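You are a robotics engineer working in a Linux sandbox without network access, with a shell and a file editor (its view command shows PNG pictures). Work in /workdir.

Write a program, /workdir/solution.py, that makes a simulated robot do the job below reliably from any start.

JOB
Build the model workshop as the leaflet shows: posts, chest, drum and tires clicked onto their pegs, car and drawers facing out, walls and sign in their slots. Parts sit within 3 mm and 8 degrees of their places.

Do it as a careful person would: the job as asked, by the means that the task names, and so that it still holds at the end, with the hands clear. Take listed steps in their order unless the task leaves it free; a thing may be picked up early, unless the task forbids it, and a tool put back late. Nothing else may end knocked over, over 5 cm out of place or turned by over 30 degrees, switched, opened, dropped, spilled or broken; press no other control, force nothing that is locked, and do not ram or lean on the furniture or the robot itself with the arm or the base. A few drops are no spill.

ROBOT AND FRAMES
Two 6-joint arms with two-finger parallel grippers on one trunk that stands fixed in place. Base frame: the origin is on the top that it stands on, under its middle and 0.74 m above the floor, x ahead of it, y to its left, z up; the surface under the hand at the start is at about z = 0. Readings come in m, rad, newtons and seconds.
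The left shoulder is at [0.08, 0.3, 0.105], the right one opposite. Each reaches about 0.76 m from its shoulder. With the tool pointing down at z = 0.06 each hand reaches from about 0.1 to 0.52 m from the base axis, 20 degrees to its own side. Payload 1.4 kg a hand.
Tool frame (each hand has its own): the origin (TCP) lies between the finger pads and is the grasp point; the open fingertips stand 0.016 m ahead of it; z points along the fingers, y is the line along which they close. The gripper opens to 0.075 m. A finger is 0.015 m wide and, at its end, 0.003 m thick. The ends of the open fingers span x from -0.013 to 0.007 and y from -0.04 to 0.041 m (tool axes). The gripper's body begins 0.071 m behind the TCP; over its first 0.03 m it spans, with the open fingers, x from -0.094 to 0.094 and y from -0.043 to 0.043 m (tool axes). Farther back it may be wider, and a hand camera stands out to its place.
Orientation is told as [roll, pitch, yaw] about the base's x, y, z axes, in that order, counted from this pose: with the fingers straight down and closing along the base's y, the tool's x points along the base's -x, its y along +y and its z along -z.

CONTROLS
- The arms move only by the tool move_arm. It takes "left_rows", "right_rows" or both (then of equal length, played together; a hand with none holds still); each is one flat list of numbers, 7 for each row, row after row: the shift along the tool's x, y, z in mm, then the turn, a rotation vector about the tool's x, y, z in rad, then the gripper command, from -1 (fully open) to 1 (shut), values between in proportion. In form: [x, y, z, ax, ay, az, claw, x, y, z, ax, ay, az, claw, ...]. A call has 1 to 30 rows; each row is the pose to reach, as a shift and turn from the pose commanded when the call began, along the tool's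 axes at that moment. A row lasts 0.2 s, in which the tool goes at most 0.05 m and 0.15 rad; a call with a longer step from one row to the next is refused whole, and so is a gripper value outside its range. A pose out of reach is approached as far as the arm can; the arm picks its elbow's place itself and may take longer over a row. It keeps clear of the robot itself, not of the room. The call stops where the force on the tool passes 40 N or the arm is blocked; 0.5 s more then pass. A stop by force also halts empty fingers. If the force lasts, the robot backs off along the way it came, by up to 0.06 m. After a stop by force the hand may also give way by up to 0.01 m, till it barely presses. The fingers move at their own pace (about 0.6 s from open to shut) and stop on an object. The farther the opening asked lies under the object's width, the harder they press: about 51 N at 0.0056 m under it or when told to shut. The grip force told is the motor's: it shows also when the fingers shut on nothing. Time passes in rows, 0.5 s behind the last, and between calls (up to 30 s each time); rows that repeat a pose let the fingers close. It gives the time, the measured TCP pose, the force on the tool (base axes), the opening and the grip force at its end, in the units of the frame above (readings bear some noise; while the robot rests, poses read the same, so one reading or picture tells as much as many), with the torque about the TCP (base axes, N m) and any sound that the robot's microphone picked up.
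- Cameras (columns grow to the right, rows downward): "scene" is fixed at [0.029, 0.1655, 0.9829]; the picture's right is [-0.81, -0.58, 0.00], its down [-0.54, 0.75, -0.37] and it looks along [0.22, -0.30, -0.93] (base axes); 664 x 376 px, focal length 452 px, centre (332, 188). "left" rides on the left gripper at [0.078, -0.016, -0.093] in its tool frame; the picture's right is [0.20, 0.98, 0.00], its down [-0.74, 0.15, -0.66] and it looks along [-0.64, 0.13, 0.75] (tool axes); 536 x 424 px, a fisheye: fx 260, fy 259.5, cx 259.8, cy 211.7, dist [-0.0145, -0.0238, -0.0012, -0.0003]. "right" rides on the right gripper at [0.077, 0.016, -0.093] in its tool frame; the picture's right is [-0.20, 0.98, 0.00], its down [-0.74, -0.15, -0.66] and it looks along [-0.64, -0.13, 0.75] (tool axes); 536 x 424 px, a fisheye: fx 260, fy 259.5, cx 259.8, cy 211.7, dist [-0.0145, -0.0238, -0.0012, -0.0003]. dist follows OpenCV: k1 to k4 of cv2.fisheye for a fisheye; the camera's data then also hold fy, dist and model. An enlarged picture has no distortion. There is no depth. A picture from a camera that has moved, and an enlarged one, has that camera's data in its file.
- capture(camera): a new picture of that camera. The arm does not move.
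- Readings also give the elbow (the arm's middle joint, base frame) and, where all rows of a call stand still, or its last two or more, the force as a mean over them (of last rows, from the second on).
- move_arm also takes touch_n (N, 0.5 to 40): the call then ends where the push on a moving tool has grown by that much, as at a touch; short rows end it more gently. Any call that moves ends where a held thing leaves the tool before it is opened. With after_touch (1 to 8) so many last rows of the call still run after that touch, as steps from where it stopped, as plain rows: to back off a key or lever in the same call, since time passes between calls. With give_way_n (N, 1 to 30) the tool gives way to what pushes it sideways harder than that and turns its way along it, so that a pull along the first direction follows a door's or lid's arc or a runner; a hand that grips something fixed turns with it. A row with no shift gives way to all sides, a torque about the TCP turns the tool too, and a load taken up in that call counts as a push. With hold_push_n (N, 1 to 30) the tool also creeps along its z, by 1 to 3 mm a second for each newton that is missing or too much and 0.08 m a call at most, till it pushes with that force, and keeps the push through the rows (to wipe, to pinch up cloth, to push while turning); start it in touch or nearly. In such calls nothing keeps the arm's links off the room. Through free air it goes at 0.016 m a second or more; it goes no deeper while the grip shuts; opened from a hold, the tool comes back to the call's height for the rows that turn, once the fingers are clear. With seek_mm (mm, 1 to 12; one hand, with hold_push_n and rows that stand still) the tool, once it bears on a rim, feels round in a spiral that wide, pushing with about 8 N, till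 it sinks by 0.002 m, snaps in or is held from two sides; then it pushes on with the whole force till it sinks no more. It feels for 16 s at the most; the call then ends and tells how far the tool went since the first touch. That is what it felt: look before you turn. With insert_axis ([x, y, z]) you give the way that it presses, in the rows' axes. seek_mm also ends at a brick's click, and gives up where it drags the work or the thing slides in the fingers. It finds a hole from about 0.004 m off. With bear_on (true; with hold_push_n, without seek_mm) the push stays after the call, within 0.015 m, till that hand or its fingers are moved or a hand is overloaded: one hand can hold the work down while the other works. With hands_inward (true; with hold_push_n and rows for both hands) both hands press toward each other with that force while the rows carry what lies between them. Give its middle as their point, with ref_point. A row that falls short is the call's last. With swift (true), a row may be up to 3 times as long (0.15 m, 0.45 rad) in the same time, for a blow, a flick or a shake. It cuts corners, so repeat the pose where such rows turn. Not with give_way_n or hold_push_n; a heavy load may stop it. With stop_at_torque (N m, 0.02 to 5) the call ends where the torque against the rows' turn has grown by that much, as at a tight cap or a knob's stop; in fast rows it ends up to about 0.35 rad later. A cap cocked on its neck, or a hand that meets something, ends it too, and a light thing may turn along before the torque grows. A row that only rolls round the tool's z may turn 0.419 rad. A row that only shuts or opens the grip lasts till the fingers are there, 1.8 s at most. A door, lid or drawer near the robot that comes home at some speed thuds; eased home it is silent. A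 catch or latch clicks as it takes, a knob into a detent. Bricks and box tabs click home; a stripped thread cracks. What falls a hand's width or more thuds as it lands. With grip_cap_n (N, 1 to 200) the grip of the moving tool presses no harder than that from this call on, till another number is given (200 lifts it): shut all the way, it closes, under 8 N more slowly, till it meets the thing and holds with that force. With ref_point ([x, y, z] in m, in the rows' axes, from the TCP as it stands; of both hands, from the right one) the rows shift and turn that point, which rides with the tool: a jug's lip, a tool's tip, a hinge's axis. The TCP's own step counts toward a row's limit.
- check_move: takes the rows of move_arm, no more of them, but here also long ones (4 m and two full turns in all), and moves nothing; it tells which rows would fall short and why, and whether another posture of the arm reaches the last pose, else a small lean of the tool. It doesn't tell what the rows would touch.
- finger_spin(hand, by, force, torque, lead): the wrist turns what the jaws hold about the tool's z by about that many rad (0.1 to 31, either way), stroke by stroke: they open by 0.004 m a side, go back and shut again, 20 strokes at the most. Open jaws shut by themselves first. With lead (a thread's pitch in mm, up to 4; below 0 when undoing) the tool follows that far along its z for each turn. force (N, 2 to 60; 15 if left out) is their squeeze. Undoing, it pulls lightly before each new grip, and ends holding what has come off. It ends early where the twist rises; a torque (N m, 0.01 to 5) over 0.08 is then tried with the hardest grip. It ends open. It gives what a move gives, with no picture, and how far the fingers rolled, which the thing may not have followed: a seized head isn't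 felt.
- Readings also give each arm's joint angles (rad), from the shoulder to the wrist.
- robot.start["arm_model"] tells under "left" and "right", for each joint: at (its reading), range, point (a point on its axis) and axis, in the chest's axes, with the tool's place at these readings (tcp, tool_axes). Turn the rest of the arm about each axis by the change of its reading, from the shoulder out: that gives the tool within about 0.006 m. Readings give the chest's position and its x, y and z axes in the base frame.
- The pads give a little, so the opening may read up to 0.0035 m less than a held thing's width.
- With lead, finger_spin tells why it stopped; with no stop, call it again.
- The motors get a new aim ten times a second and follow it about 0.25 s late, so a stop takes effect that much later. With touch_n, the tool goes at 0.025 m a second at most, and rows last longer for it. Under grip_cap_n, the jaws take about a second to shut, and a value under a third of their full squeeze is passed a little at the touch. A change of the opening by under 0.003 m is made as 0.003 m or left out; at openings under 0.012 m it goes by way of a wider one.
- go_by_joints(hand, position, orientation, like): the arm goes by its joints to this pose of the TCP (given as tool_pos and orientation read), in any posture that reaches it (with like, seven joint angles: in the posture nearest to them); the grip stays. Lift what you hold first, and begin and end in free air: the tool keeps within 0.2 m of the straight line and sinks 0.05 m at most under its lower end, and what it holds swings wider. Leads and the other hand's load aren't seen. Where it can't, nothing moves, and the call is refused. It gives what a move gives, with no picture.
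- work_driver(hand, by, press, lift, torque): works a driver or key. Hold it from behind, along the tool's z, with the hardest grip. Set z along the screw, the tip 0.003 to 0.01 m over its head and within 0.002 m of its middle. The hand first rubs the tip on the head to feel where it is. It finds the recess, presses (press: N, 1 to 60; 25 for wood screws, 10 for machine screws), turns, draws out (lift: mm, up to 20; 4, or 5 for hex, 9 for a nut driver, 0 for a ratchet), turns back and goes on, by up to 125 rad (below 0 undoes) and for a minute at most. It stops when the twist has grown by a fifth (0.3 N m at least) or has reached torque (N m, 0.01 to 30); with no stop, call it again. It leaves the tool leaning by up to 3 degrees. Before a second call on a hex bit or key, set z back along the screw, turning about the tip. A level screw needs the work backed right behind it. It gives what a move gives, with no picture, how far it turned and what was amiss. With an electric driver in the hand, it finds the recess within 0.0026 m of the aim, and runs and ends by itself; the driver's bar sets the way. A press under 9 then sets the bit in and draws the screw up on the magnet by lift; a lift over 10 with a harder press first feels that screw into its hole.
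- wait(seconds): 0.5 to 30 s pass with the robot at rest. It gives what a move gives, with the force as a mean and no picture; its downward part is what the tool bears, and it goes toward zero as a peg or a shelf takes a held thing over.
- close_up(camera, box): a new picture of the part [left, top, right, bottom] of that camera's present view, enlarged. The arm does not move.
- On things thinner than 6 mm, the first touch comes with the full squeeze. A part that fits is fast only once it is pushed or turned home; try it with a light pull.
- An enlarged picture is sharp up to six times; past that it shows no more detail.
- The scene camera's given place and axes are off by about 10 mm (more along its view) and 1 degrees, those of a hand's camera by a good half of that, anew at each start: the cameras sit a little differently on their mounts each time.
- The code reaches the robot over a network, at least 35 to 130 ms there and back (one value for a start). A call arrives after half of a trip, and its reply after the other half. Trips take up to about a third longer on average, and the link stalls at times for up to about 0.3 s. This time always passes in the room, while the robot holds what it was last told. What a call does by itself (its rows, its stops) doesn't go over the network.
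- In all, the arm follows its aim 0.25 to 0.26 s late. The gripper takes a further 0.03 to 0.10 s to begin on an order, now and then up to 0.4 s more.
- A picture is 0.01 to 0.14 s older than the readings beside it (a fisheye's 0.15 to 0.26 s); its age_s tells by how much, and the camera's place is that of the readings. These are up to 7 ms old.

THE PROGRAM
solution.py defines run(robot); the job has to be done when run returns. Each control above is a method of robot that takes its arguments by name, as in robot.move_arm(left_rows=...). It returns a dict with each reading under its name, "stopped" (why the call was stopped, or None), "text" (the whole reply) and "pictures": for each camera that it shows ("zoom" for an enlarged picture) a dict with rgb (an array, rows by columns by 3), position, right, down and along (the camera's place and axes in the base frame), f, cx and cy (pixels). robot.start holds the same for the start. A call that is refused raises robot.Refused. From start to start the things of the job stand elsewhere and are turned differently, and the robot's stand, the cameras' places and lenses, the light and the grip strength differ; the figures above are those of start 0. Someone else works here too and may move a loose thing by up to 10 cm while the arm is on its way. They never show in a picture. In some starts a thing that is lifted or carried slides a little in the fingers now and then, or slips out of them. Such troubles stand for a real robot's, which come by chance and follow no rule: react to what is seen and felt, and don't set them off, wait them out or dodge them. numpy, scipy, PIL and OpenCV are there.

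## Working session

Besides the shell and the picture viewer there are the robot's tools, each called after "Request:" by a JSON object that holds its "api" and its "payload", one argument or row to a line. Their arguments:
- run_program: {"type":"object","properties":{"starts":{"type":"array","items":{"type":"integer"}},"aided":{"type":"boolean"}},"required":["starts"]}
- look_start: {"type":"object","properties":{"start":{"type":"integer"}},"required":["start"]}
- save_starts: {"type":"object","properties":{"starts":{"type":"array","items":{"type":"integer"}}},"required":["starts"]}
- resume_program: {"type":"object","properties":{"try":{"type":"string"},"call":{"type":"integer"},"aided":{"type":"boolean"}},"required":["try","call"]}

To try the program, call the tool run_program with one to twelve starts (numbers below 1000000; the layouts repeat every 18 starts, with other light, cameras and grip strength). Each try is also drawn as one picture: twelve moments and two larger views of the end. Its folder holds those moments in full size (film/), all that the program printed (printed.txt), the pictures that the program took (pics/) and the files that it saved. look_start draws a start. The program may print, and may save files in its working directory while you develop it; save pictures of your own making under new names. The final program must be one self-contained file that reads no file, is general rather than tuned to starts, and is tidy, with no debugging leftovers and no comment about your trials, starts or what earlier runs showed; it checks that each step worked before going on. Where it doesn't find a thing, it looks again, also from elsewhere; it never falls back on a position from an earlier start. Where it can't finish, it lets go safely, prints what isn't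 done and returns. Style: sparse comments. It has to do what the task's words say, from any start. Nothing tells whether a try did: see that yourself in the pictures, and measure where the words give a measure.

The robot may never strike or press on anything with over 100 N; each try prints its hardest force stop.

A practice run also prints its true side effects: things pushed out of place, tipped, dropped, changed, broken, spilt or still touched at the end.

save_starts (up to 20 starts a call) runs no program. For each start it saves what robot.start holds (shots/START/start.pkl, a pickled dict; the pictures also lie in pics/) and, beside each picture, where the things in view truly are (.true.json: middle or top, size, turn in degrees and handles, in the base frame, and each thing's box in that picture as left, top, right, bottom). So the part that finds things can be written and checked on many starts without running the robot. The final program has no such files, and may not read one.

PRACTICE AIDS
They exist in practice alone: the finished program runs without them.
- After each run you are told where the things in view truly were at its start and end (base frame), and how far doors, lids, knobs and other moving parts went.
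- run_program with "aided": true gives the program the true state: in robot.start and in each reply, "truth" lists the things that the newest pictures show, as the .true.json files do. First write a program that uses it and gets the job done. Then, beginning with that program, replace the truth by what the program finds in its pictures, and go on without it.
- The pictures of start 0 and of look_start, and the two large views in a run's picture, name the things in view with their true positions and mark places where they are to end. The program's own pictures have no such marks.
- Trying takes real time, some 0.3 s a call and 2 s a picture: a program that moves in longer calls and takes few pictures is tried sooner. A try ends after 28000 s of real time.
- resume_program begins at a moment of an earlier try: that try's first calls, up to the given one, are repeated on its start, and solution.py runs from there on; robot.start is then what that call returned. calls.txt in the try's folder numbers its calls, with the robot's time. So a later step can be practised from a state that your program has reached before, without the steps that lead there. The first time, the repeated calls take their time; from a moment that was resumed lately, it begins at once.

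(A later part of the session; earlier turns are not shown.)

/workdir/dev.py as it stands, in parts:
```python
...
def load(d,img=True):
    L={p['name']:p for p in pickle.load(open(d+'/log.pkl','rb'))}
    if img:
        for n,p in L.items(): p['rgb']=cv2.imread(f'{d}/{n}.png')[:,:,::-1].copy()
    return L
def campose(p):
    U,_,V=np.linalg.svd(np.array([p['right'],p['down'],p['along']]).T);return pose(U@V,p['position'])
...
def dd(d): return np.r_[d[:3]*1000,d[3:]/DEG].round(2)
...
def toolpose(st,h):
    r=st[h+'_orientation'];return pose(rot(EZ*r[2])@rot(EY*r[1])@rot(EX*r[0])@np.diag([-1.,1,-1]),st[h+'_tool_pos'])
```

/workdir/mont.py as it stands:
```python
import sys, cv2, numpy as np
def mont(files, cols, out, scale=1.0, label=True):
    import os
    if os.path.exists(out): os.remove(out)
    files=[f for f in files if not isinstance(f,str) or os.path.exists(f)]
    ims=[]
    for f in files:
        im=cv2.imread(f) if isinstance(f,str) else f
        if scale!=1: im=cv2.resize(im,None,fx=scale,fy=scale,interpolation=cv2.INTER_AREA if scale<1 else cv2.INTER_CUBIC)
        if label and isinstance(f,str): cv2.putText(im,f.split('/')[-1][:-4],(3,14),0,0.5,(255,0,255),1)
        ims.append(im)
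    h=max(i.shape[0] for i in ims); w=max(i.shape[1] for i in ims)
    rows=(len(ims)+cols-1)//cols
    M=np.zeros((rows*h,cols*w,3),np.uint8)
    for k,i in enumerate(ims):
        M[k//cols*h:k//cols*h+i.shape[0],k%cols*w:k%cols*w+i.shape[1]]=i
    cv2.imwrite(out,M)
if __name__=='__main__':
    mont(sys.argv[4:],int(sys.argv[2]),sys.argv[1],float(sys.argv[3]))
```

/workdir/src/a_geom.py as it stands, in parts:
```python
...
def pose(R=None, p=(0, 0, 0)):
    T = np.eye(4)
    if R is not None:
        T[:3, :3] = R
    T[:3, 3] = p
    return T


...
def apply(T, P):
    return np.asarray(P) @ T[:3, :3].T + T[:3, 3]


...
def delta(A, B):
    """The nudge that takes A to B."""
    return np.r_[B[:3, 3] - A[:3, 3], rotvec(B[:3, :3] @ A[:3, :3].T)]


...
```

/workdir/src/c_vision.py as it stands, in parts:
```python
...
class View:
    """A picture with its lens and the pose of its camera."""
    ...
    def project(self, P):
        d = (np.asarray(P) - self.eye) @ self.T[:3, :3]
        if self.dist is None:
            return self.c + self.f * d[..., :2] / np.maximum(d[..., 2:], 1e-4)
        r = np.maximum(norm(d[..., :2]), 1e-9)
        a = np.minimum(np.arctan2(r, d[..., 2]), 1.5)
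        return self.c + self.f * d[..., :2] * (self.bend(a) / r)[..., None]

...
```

View /workdir/v/a.png

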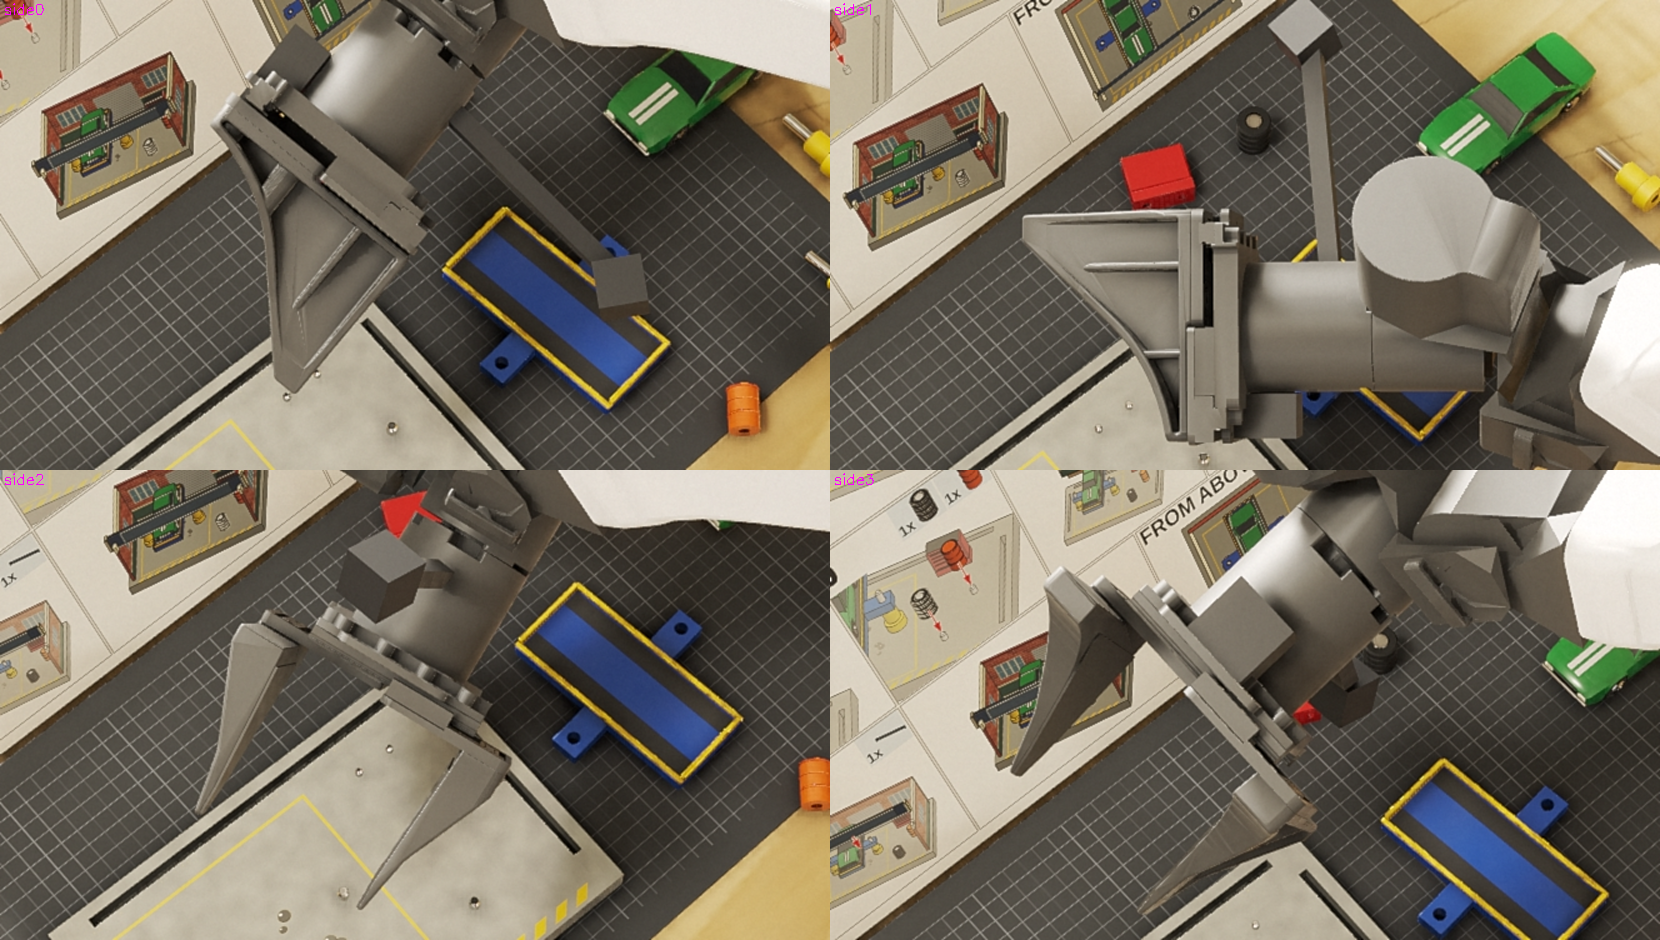

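View /workdir/v/b.png

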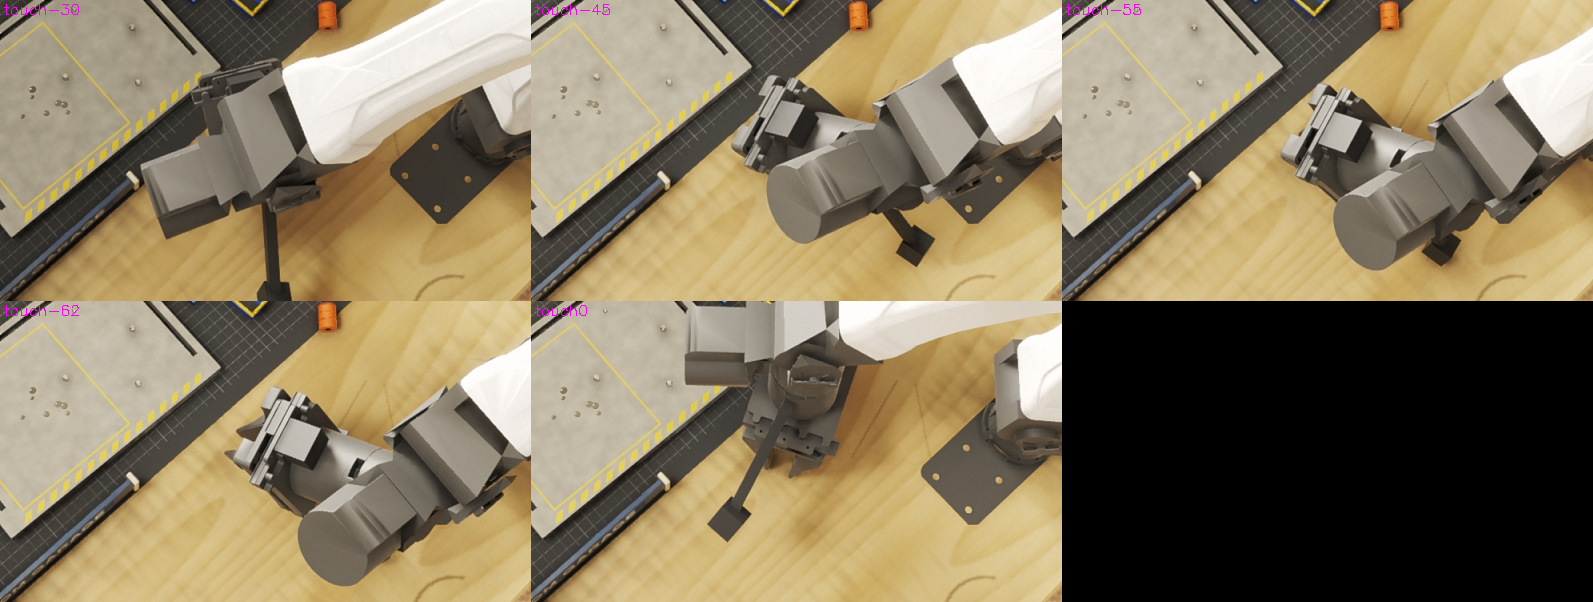

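```bash
cd /workdir && cat > t4.py <<'E'
from dev import *
L=load('runs/009_start13')
ims=[]
for n,ax in (('side0',0),('side1',0),('side2',1),('side3',1)):
    p=L[n];v=View(p,campose(p));M=toolpose(p['state'],'right')
    res=0.35;a=np.arange(-120,110,res);z=np.arange(-230,40,res)
    A,Z=np.meshgrid(a,z)
    P=np.stack([A*(ax==0)+(0 if n=='side2' else -70)*(ax==1),A*(ax==1),Z],-1)*MM
    uv=v.project(apply(M,P.reshape(-1,3))).reshape(*A.shape,2).astype(np.float32)-0.5
    im=cv2.remap(p['rgb'][:,:,::-1].copy(),uv,None,cv2.INTER_CUBIC)
    for g in range(-120,110,20):
        x=int((g+120)/res);im[::4,x]=(0,255,255);cv2.putText(im,str(g),(x,12),0,0.4,(255,255,0))
    for g in range(-220,40,20):
        y=int((g+230)/res);im[y,::4]=(0,255,255);cv2.putText(im,str(g),(0,y),0,0.4,(255,255,0))
    print(n,apply(inv(M),v.eye))
    ims.append(im)
cv2.imwrite('v/a.png',np.vstack([np.hstack(ims[:2]),np.hstack(ims[2:])]))
E
python3 t4.py
```

```text
side0 [-0.061  0.86  -0.093]
side1 [-0.052 -0.86  -0.157]
side2 [ 0.821 -0.001 -0.155]
side3 [-0.812  0.109 -0.11 ]
```

View /workdir/v/a.png

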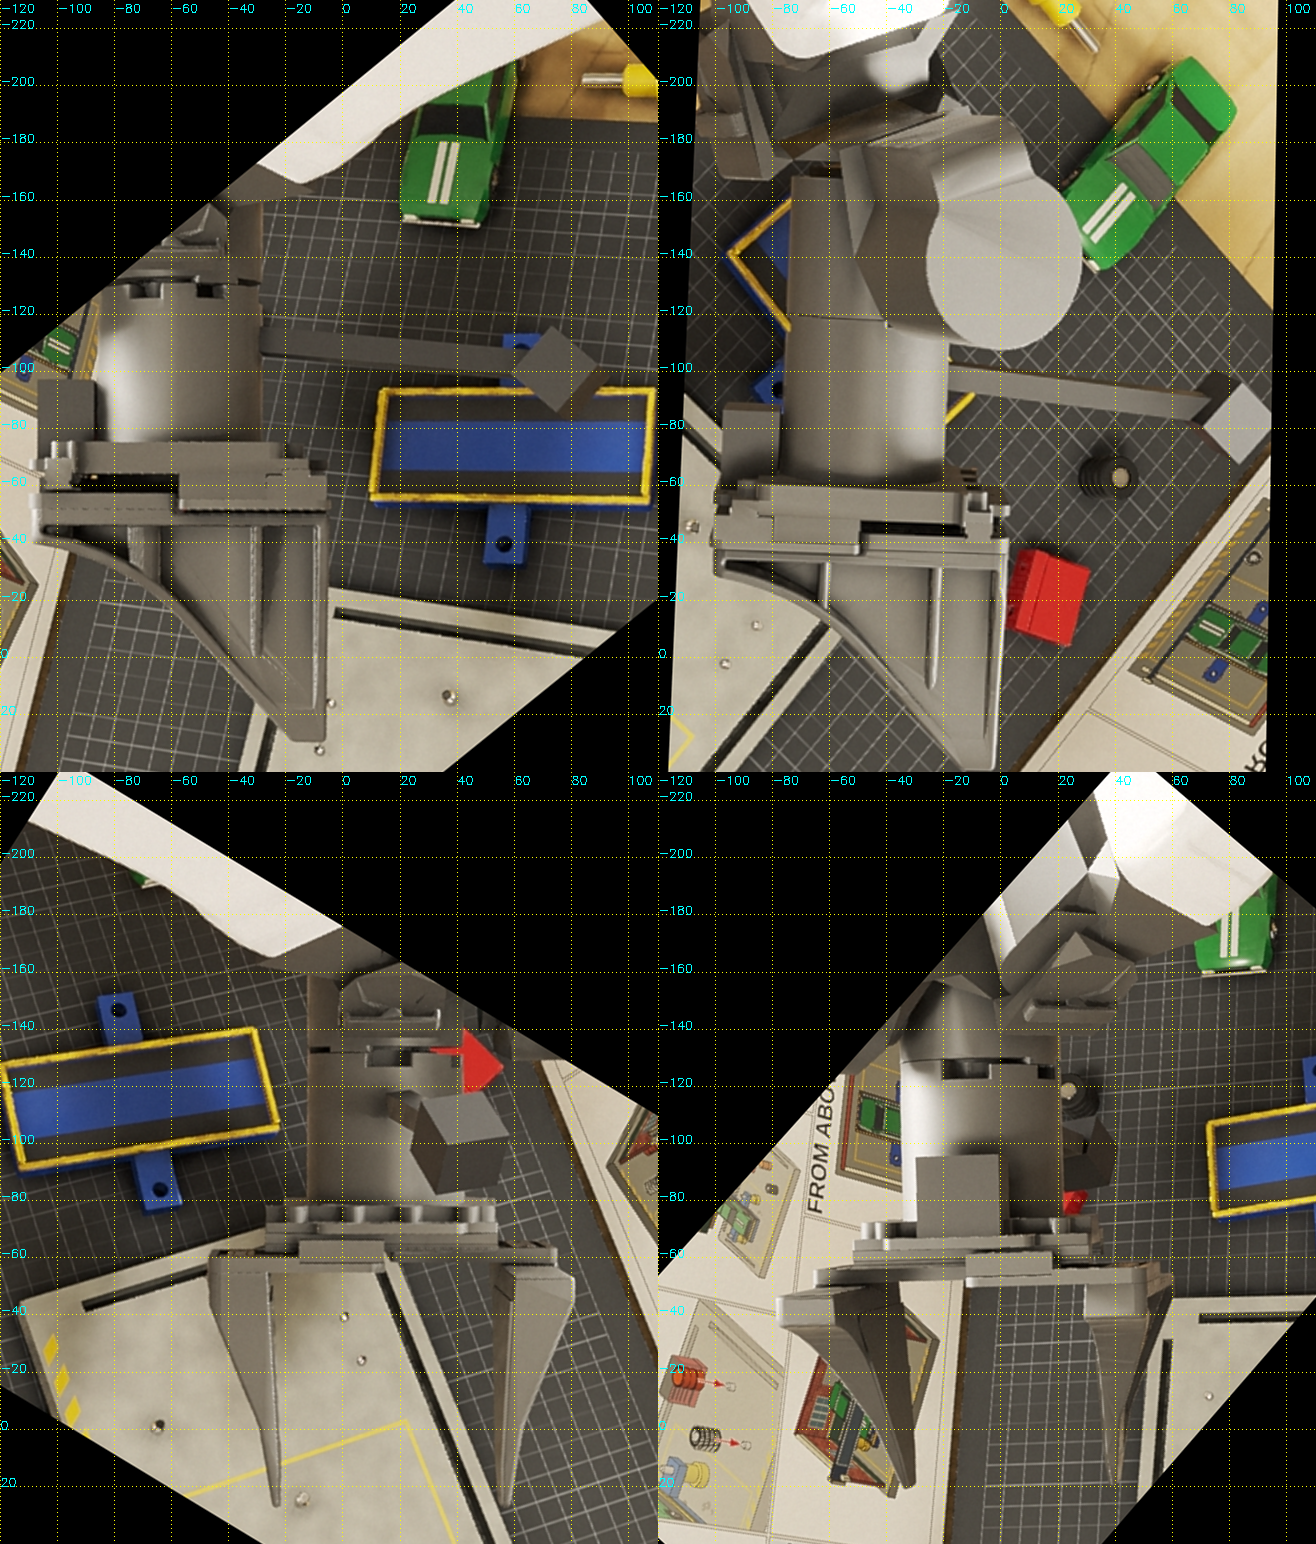

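```bash
cd /workdir && df -h . | tail -1 && du -sh runs && ls runs/009_start13/pics | head -8 && head -c 900 runs/009_start13/pics/*zoom*.json | head -30 && head -12 runs/009_start13/calls.txt | cut -c1-160 && python3 - <<'E'
import cv2,numpy as np
a=[cv2.imread(f'runs/009_start13/fing{k}.png') for k in (0,3)]
g=lambda im:(255*(im/255.)**0.6).astype(np.uint8)
cv2.imwrite('v/a.png',np.hstack([cv2.resize(g(a[0][170:430,30:200]),None,fx=3,fy=3,interpolation=cv2.INTER_CUBIC),cv2.resize(g(a[0][170:430,350:520]),None,fx=3,fy=3,interpolation=cv2.INTER_CUBIC),cv2.resize(g(a[1][170:430,150:320]),None,fx=3,fy=3,interpolation=cv2.INTER_CUBIC)]))
E
```

```text
/dev/vda        252G  1.9G   80G   3% /
446M	runs
000_left.json
000_left.png
000_right.json
000_right.png
000_scene.json
000_scene.png
003_scene.json
003_scene.png
==> runs/009_start13/pics/007_zoom.json <==
{"position": [0.3239, -0.1517, 0.1918], "right": [-0.4906, -0.716, -0.4966], "down": [-0.8597, 0.3047, 0.4099], "along": [-0.1421, 0.6281, -0.765], "f": 239.4, "cx": 267.2, "cy": 382.3, "age_s": 0.226}
==> runs/009_start13/pics/009_zoom.json <==
{"position": [0.368, -0.2038, 0.1371], "right": [-0.9876, -0.0291, 0.1544], "down": [0.1322, 0.3777, 0.9165], "along": [-0.0849, 0.9254, -0.3692], "f": 239.4, "cx": 267.2, "cy": 382.3, "age_s": 0.217}
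==> runs/009_start13/pics/012_zoom.json <==
{"position": [0.2978, -0.0958, 0.2154], "right": [-0.9774, 0.1083, -0.1816], "down": [-0.0052, 0.8464, 0.5325], "along": [0.2114, 0.5214, -0.8268], "f": 239.4, "cx": 267.2, "cy": 382.3, "age_s": 0.22}
==> runs/009_start13/pics/014_zoom.json <==
{"position": [0.1719, -0.1564, 0.1461], "right": [-0.4077, 0.8708, 0.275], "down": [0.4078, -0.0959, 0.908], "along": [0.817, 0.4822, -0.316], "f": 239.4, "cx": 267.2, "cy": 382.3, "age_s": 0.214}
==> runs/009_start13/pics/017_zoom.json <==
{"position": [0.1503, -0.0532, 0.1503], "right": [-0.2879, 0.9228, -0.256], "down": [0.2817, 0.3371, 0.8983], "along": [0.9153, 0.1865, -0.3569], "f": 239.4, "cx": 267.2, "cy": 382.3, "age_s": 0.245}
==> runs/009_start13/pics/019_zoom.json <==
{"position": [0.302, -0.0931, 0.2227], "right": [0.8596, 0.4162, 0.2965], "down": [0.4033, -0.9089, 0.1067], "along": [0.3139, 0.0278, -0.949], "f": 239.4, "cx": 267.2, "cy": 382.3, "age_s": 0.244}
==> runs/009_start13/pics/022_zoom.json <==
{"position": [0.4303, 0.0045, 0.2057], "right": [0.9172, -0.1783, -0.3562], "down": [0.0038, -0.8902, 0.4557], "along": [-0.3984, -0.4193, -0.8158], "f": 239.4, "cx": 267.2, "cy": 382.3, "age_s": 0.23}
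==> runs/009_start13/pics/024_zoom.json <==
{"position": [0.2753, 0.0378, 0.1902], "right": [0.9386, 0.0965, 0.3312], "down": [-0.1214, -0.8062, 0.5791], "along": [0.323, -0.5838, -0.745], "f": 239.4, "cx": 267.2, "cy": 382.3, "age_s": 0.226}
==> runs/009_start13/pics/029_zoom.json <==
{"position": [0.2372, -0.0371, 0.154], "right": [0.2041, 0.979, 0.0047], "down": [0.7319, -0.1558, 0.6632], "along": [0.6501, -0.1319, -0.7483], "f": 477.4, "cx": 240.5, "cy": 245.5, "age_s": 0.216}
==> runs/009_start13/pics/033_zoom.json <==
{"position": [0.2368, -0.0369, 0.1542], "right": [0.205, 0.9788, 0.0024], "down": [0.7363, -0.1559, 0.6584], "along": [0.6448, -0.1332, -0.7526], "f": 477.4, "cx": 240.5, "cy": 245.5, "age_s": 0.216}
==> runs/009_start13/pics/036_zoom.json <==
{"position": [0.2368, -0.0369, 0.1538], "right": [0.2036, 0.979, -0.0028], "down": [0.7393, -0.1518, 0.6561], "along": [0.6419, -0.1356, -0.7546], "f": 477.4, "cx": 240.5, "cy": 245.5, "age_s": 0.241}
==> runs/009_start13/pics/039_zoom.json <==
{"position": [0.2367, -0.0367, 0.154], "right": [0.2032, 0.9791, -0.003], "down": [0.7395, -0.1515, 0.6558], "along": [0.6417, -0.1355, -0.7548], "f": 477.4, "cx": 240.5, "cy": 245.5, "age_s": 0.228}
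==> runs/009_start13/pics/044_zoom.json <==
{"position": [0.0821, 0.1169, 0.9652], "right": [-0.6714, -0.7411, 0.0], "down": [-0.6994, 0.6335, -0.3309], "along": [0.2452, -0.2222, -0.9437], "f": 1557.7, "cx": 350.1, "cy": 350.7, "age_s": 0.051}
==> runs/009_start13/pics/048_zoom.json <==
{"position": [0.0821, 0.1169, 0.9652], "right": [-0.6714, -0.7411, 0.0], "down": [-0.6994, 0.6335, -0.3309], "along": [0.2452, -0.2222, -0.9437], "f": 1557.7, "cx": 335.6, "cy": 376.0, "age_s": 0.059}
==> runs/009_start13/pics/055_zoom.json <==
{"position": [0.0821, 0.1169, 0.9652], "right": [-0.6714, -0.7411, 0.0], "down": [-0.6994, 0.6335, -0.3309], "along": [0.2452, -0.2222, -0.9437], "f": 1557.7, "cx": 407.9, "cy": 274.8, "age_s": 0.085}
1 0.9 s go_by_joints
2 1.8 s go_by_joints
3 1.9 s capture
4 6.2 s move_arm
5 8.2 s move_arm
6 8.3 s close_up
7 11.4 s move_arm
8 11.5 s close_up
9 14.4 s move_arm
10 14.5 s close_up
11 18.0 s move_arm
12 18.1 s close_up
```

View /workdir/v/a.png

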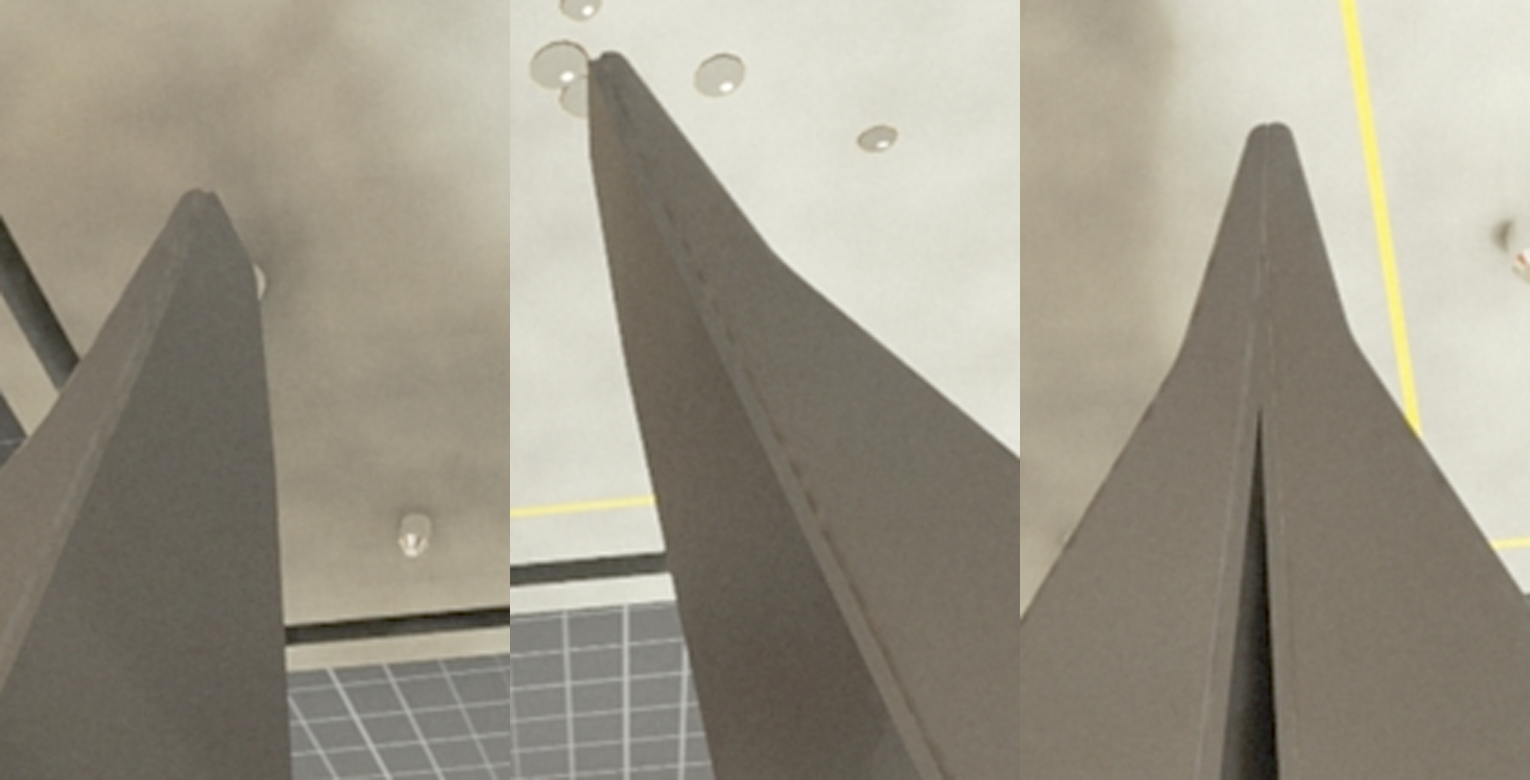

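```bash
cd /workdir && python3 mont.py v/a.png 2 1.2 runs/008_start{9,12,4}/rack.png runs/007_start0/left03z.png && python3 - <<'E'
from dev import *
for h in HANDS:
    X=[]
    for s in range(18):
        S=pickle.load(open(f'shots/{s}/start.pkl','rb'))
        X.append(inv(toolpose(S,h))@campose(S['pictures'][h]))
    D=np.array([dd(delta(X[0],x)) for x in X]);print(h,X[0][:3,3],D.mean(0),D.std(0))
p=S['pictures']['left'];print({k:v for k,v in p.items() if k!='rgb'}); print(S.keys())
for s in range(18):
    t=__import__('json').load(open(f'shots/{s}/pics/000_scene.png.true.json' if 0 else glob.glob(f'shots/{s}/pics/*scene*.true.json')[0]))['things']
    W=[x for x in t if 'long' in x['name']]
    if not W: print(s,'none');continue
    F=inv(pose(rot(EZ*W[0]['yaw']*DEG),W[0]['centre'][:2]+[0]))
    print(s,W[0]['centre'],W[0]['yaw'],[(x['name'][:4],tuple((apply(F,x['centre'])*1000).round().astype(int).tolist()),x['yaw']-W[0]['yaw']) for x in t if 'notched' in x['name'] or 'sign' in x['name'] or 'slab' in x['name']])
E
```

```text
left [ 0.079 -0.017 -0.095] [-0.157  0.092 -0.051 -0.096 -0.03   0.063] [0.177 0.197 0.15  0.077 0.045 0.067]
right [ 0.078  0.016 -0.094] [-0.213  0.122  0.11  -0.072 -0.041  0.157] [0.19  0.19  0.159 0.057 0.05  0.068]
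{'position': array([0.319, 0.28 , 0.243]), 'right': array([-0.206,  0.979, -0.006]), 'down': array([0.74 , 0.16 , 0.654]), 'along': array([ 0.641,  0.131, -0.757]), 'f': 260.0, 'cx': 259.8, 'cy': 211.7, 'fy': 259.5, 'dist': array([-0.015, -0.024, -0.001, -0.   ]), 'model': 'fisheye', 'age_s': 0.171}
dict_keys(['stopped', 'text', 'clock', 'left_tool_pos', 'left_orientation', 'left_contact_force', 'left_torque', 'left_width', 'left_gripper_force', 'left_joint angles', 'left_elbow', 'right_tool_pos', 'right_orientation', 'right_contact_force', 'right_torque', 'right_width', 'right_gripper_force', 'right_joint angles', 'right_elbow', 'chest position', 'chest axes', 'pictures', 'arm_model'])
0 [0.4, 0.268, 0.051] -6.0 [('work', (-13, -308, 13), -89.0), ('notc', (1, -45, 51), 0.0), ('notc', (0, -90, 51), 0.0), ('work', (1, -136, 21), 0.0)]
1 [0.339, 0.296, 0.051] -4.0 [('work', (-131, -249, 13), -175.0), ('notc', (-1, -45, 51), 0.0), ('notc', (-1, -90, 51), 0.0), ('work', (-2, -135, 21), 0.0)]
2 [0.314, 0.36, 0.051] 7.0 [('work', (-119, -298, 13), 150.0), ('notc', (0, -45, 51), 0.0), ('notc', (0, -90, 51), 0.0), ('work', (1, -135, 21), 0.0)]
3 [0.376, 0.311, 0.051] -5.0 [('work', (35, -318, 13), -89.0), ('notc', (0, -45, 51), 0.0), ('notc', (-1, -90, 51), 0.0), ('work', (-1, -136, 21), 0.0)]
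4 [0.41, 0.317, 0.051] -3.0 [('work', (-9, -302, 13), -92.0), ('notc', (0, -45, 51), 0.0), ('notc', (0, -90, 51), 0.0), ('work', (0, -134, 21), 0.0)]
5 [0.343, 0.279, 0.051] 7.0 [('work', (-69, -280, 13), -182.0), ('notc', (-1, -45, 51), 0.0), ('notc', (0, -91, 51), 0.0), ('work', (-1, -136, 21), 0.0)]
6 [0.338, 0.402, 0.051] 1.0 [('work', (-56, -328, 13), -169.0), ('notc', (0, -45, 51), 0.0), ('notc', (0, -90, 51), 0.0), ('work', (1, -135, 21), 0.0)]
7 [0.353, 0.374, 0.051] 2.0 [('work', (-38, -318, 13), 1.0), ('notc', (0, -45, 51), 0.0), ('notc', (1, -90, 51), 0.0), ('work', (1, -135, 21), 0.0)]
8 [0.325, 0.271, 0.051] 4.0 [('work', (-58, -273, 13), -3.0), ('notc', (1, -45, 51), 0.0), ('notc', (1, -90, 51), 0.0), ('work', (2, -134, 21), 0.0)]
9 [0.327, 0.334, 0.051] -1.0 [('work', (-29, -311, 13), -89.0), ('notc', (0, -45, 51), 0.0), ('notc', (1, -90, 51), 0.0), ('work', (6, 35, 16), -2.0)]
10 [0.415, 0.251, 0.051] -5.0 [('work', (-11, -308, 13), -87.0), ('notc', (0, -45, 51), 0.0), ('notc', (0, -90, 51), 0.0), ('work', (0, -136, 21), 0.0)]
11 [0.322, 0.258, 0.051] 6.0 [('work', (-74, -292, 13), -168.0), ('notc', (-1, -45, 51), 0.0), ('notc', (0, -89, 51), 0.0), ('work', (-1, -135, 21), 0.0)]
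12 [0.343, 0.357, 0.051] 5.0 [('work', (1, -307, 13), -90.0), ('notc', (0, -45, 51), 0.0), ('notc', (0, -90, 51), 0.0), ('work', (106, -246, 16), -91.0)]
13 [0.379, 0.266, 0.051] 0.0 [('work', (-34, -300, 13), -92.0), ('notc', (0, -45, 51), 0.0), ('notc', (0, -90, 51), 0.0), ('work', (-144, -169, 16), 90.0)]
14 [0.383, 0.311, 0.051] -3.0 [('work', (-70, -356, 13), 179.0), ('notc', (0, -45, 51), 0.0), ('notc', (1, -90, 51), 0.0), ('work', (1, -135, 21), 0.0)]
15 [0.346, 0.375, 0.051] 0.0 [('work', (-2, -278, 13), -89.0), ('notc', (0, -45, 51), 0.0), ('notc', (0, -90, 51), 0.0), ('work', (0, -135, 21), 0.0)]
16 [0.397, 0.319, 0.051] -3.0 [('work', (-145, -286, 13), 0.0), ('notc', (0, -45, 51), 0.0), ('notc', (1, -90, 51), 0.0), ('work', (1, -135, 21), 0.0)]
17 [0.334, 0.324, 0.051] 4.0 [('work', (-54, -248, 13), -183.0), ('notc', (0, -45, 51), 0.0), ('notc', (1, -90, 51), 0.0), ('work', (1, -135, 21), 0.0)]
```

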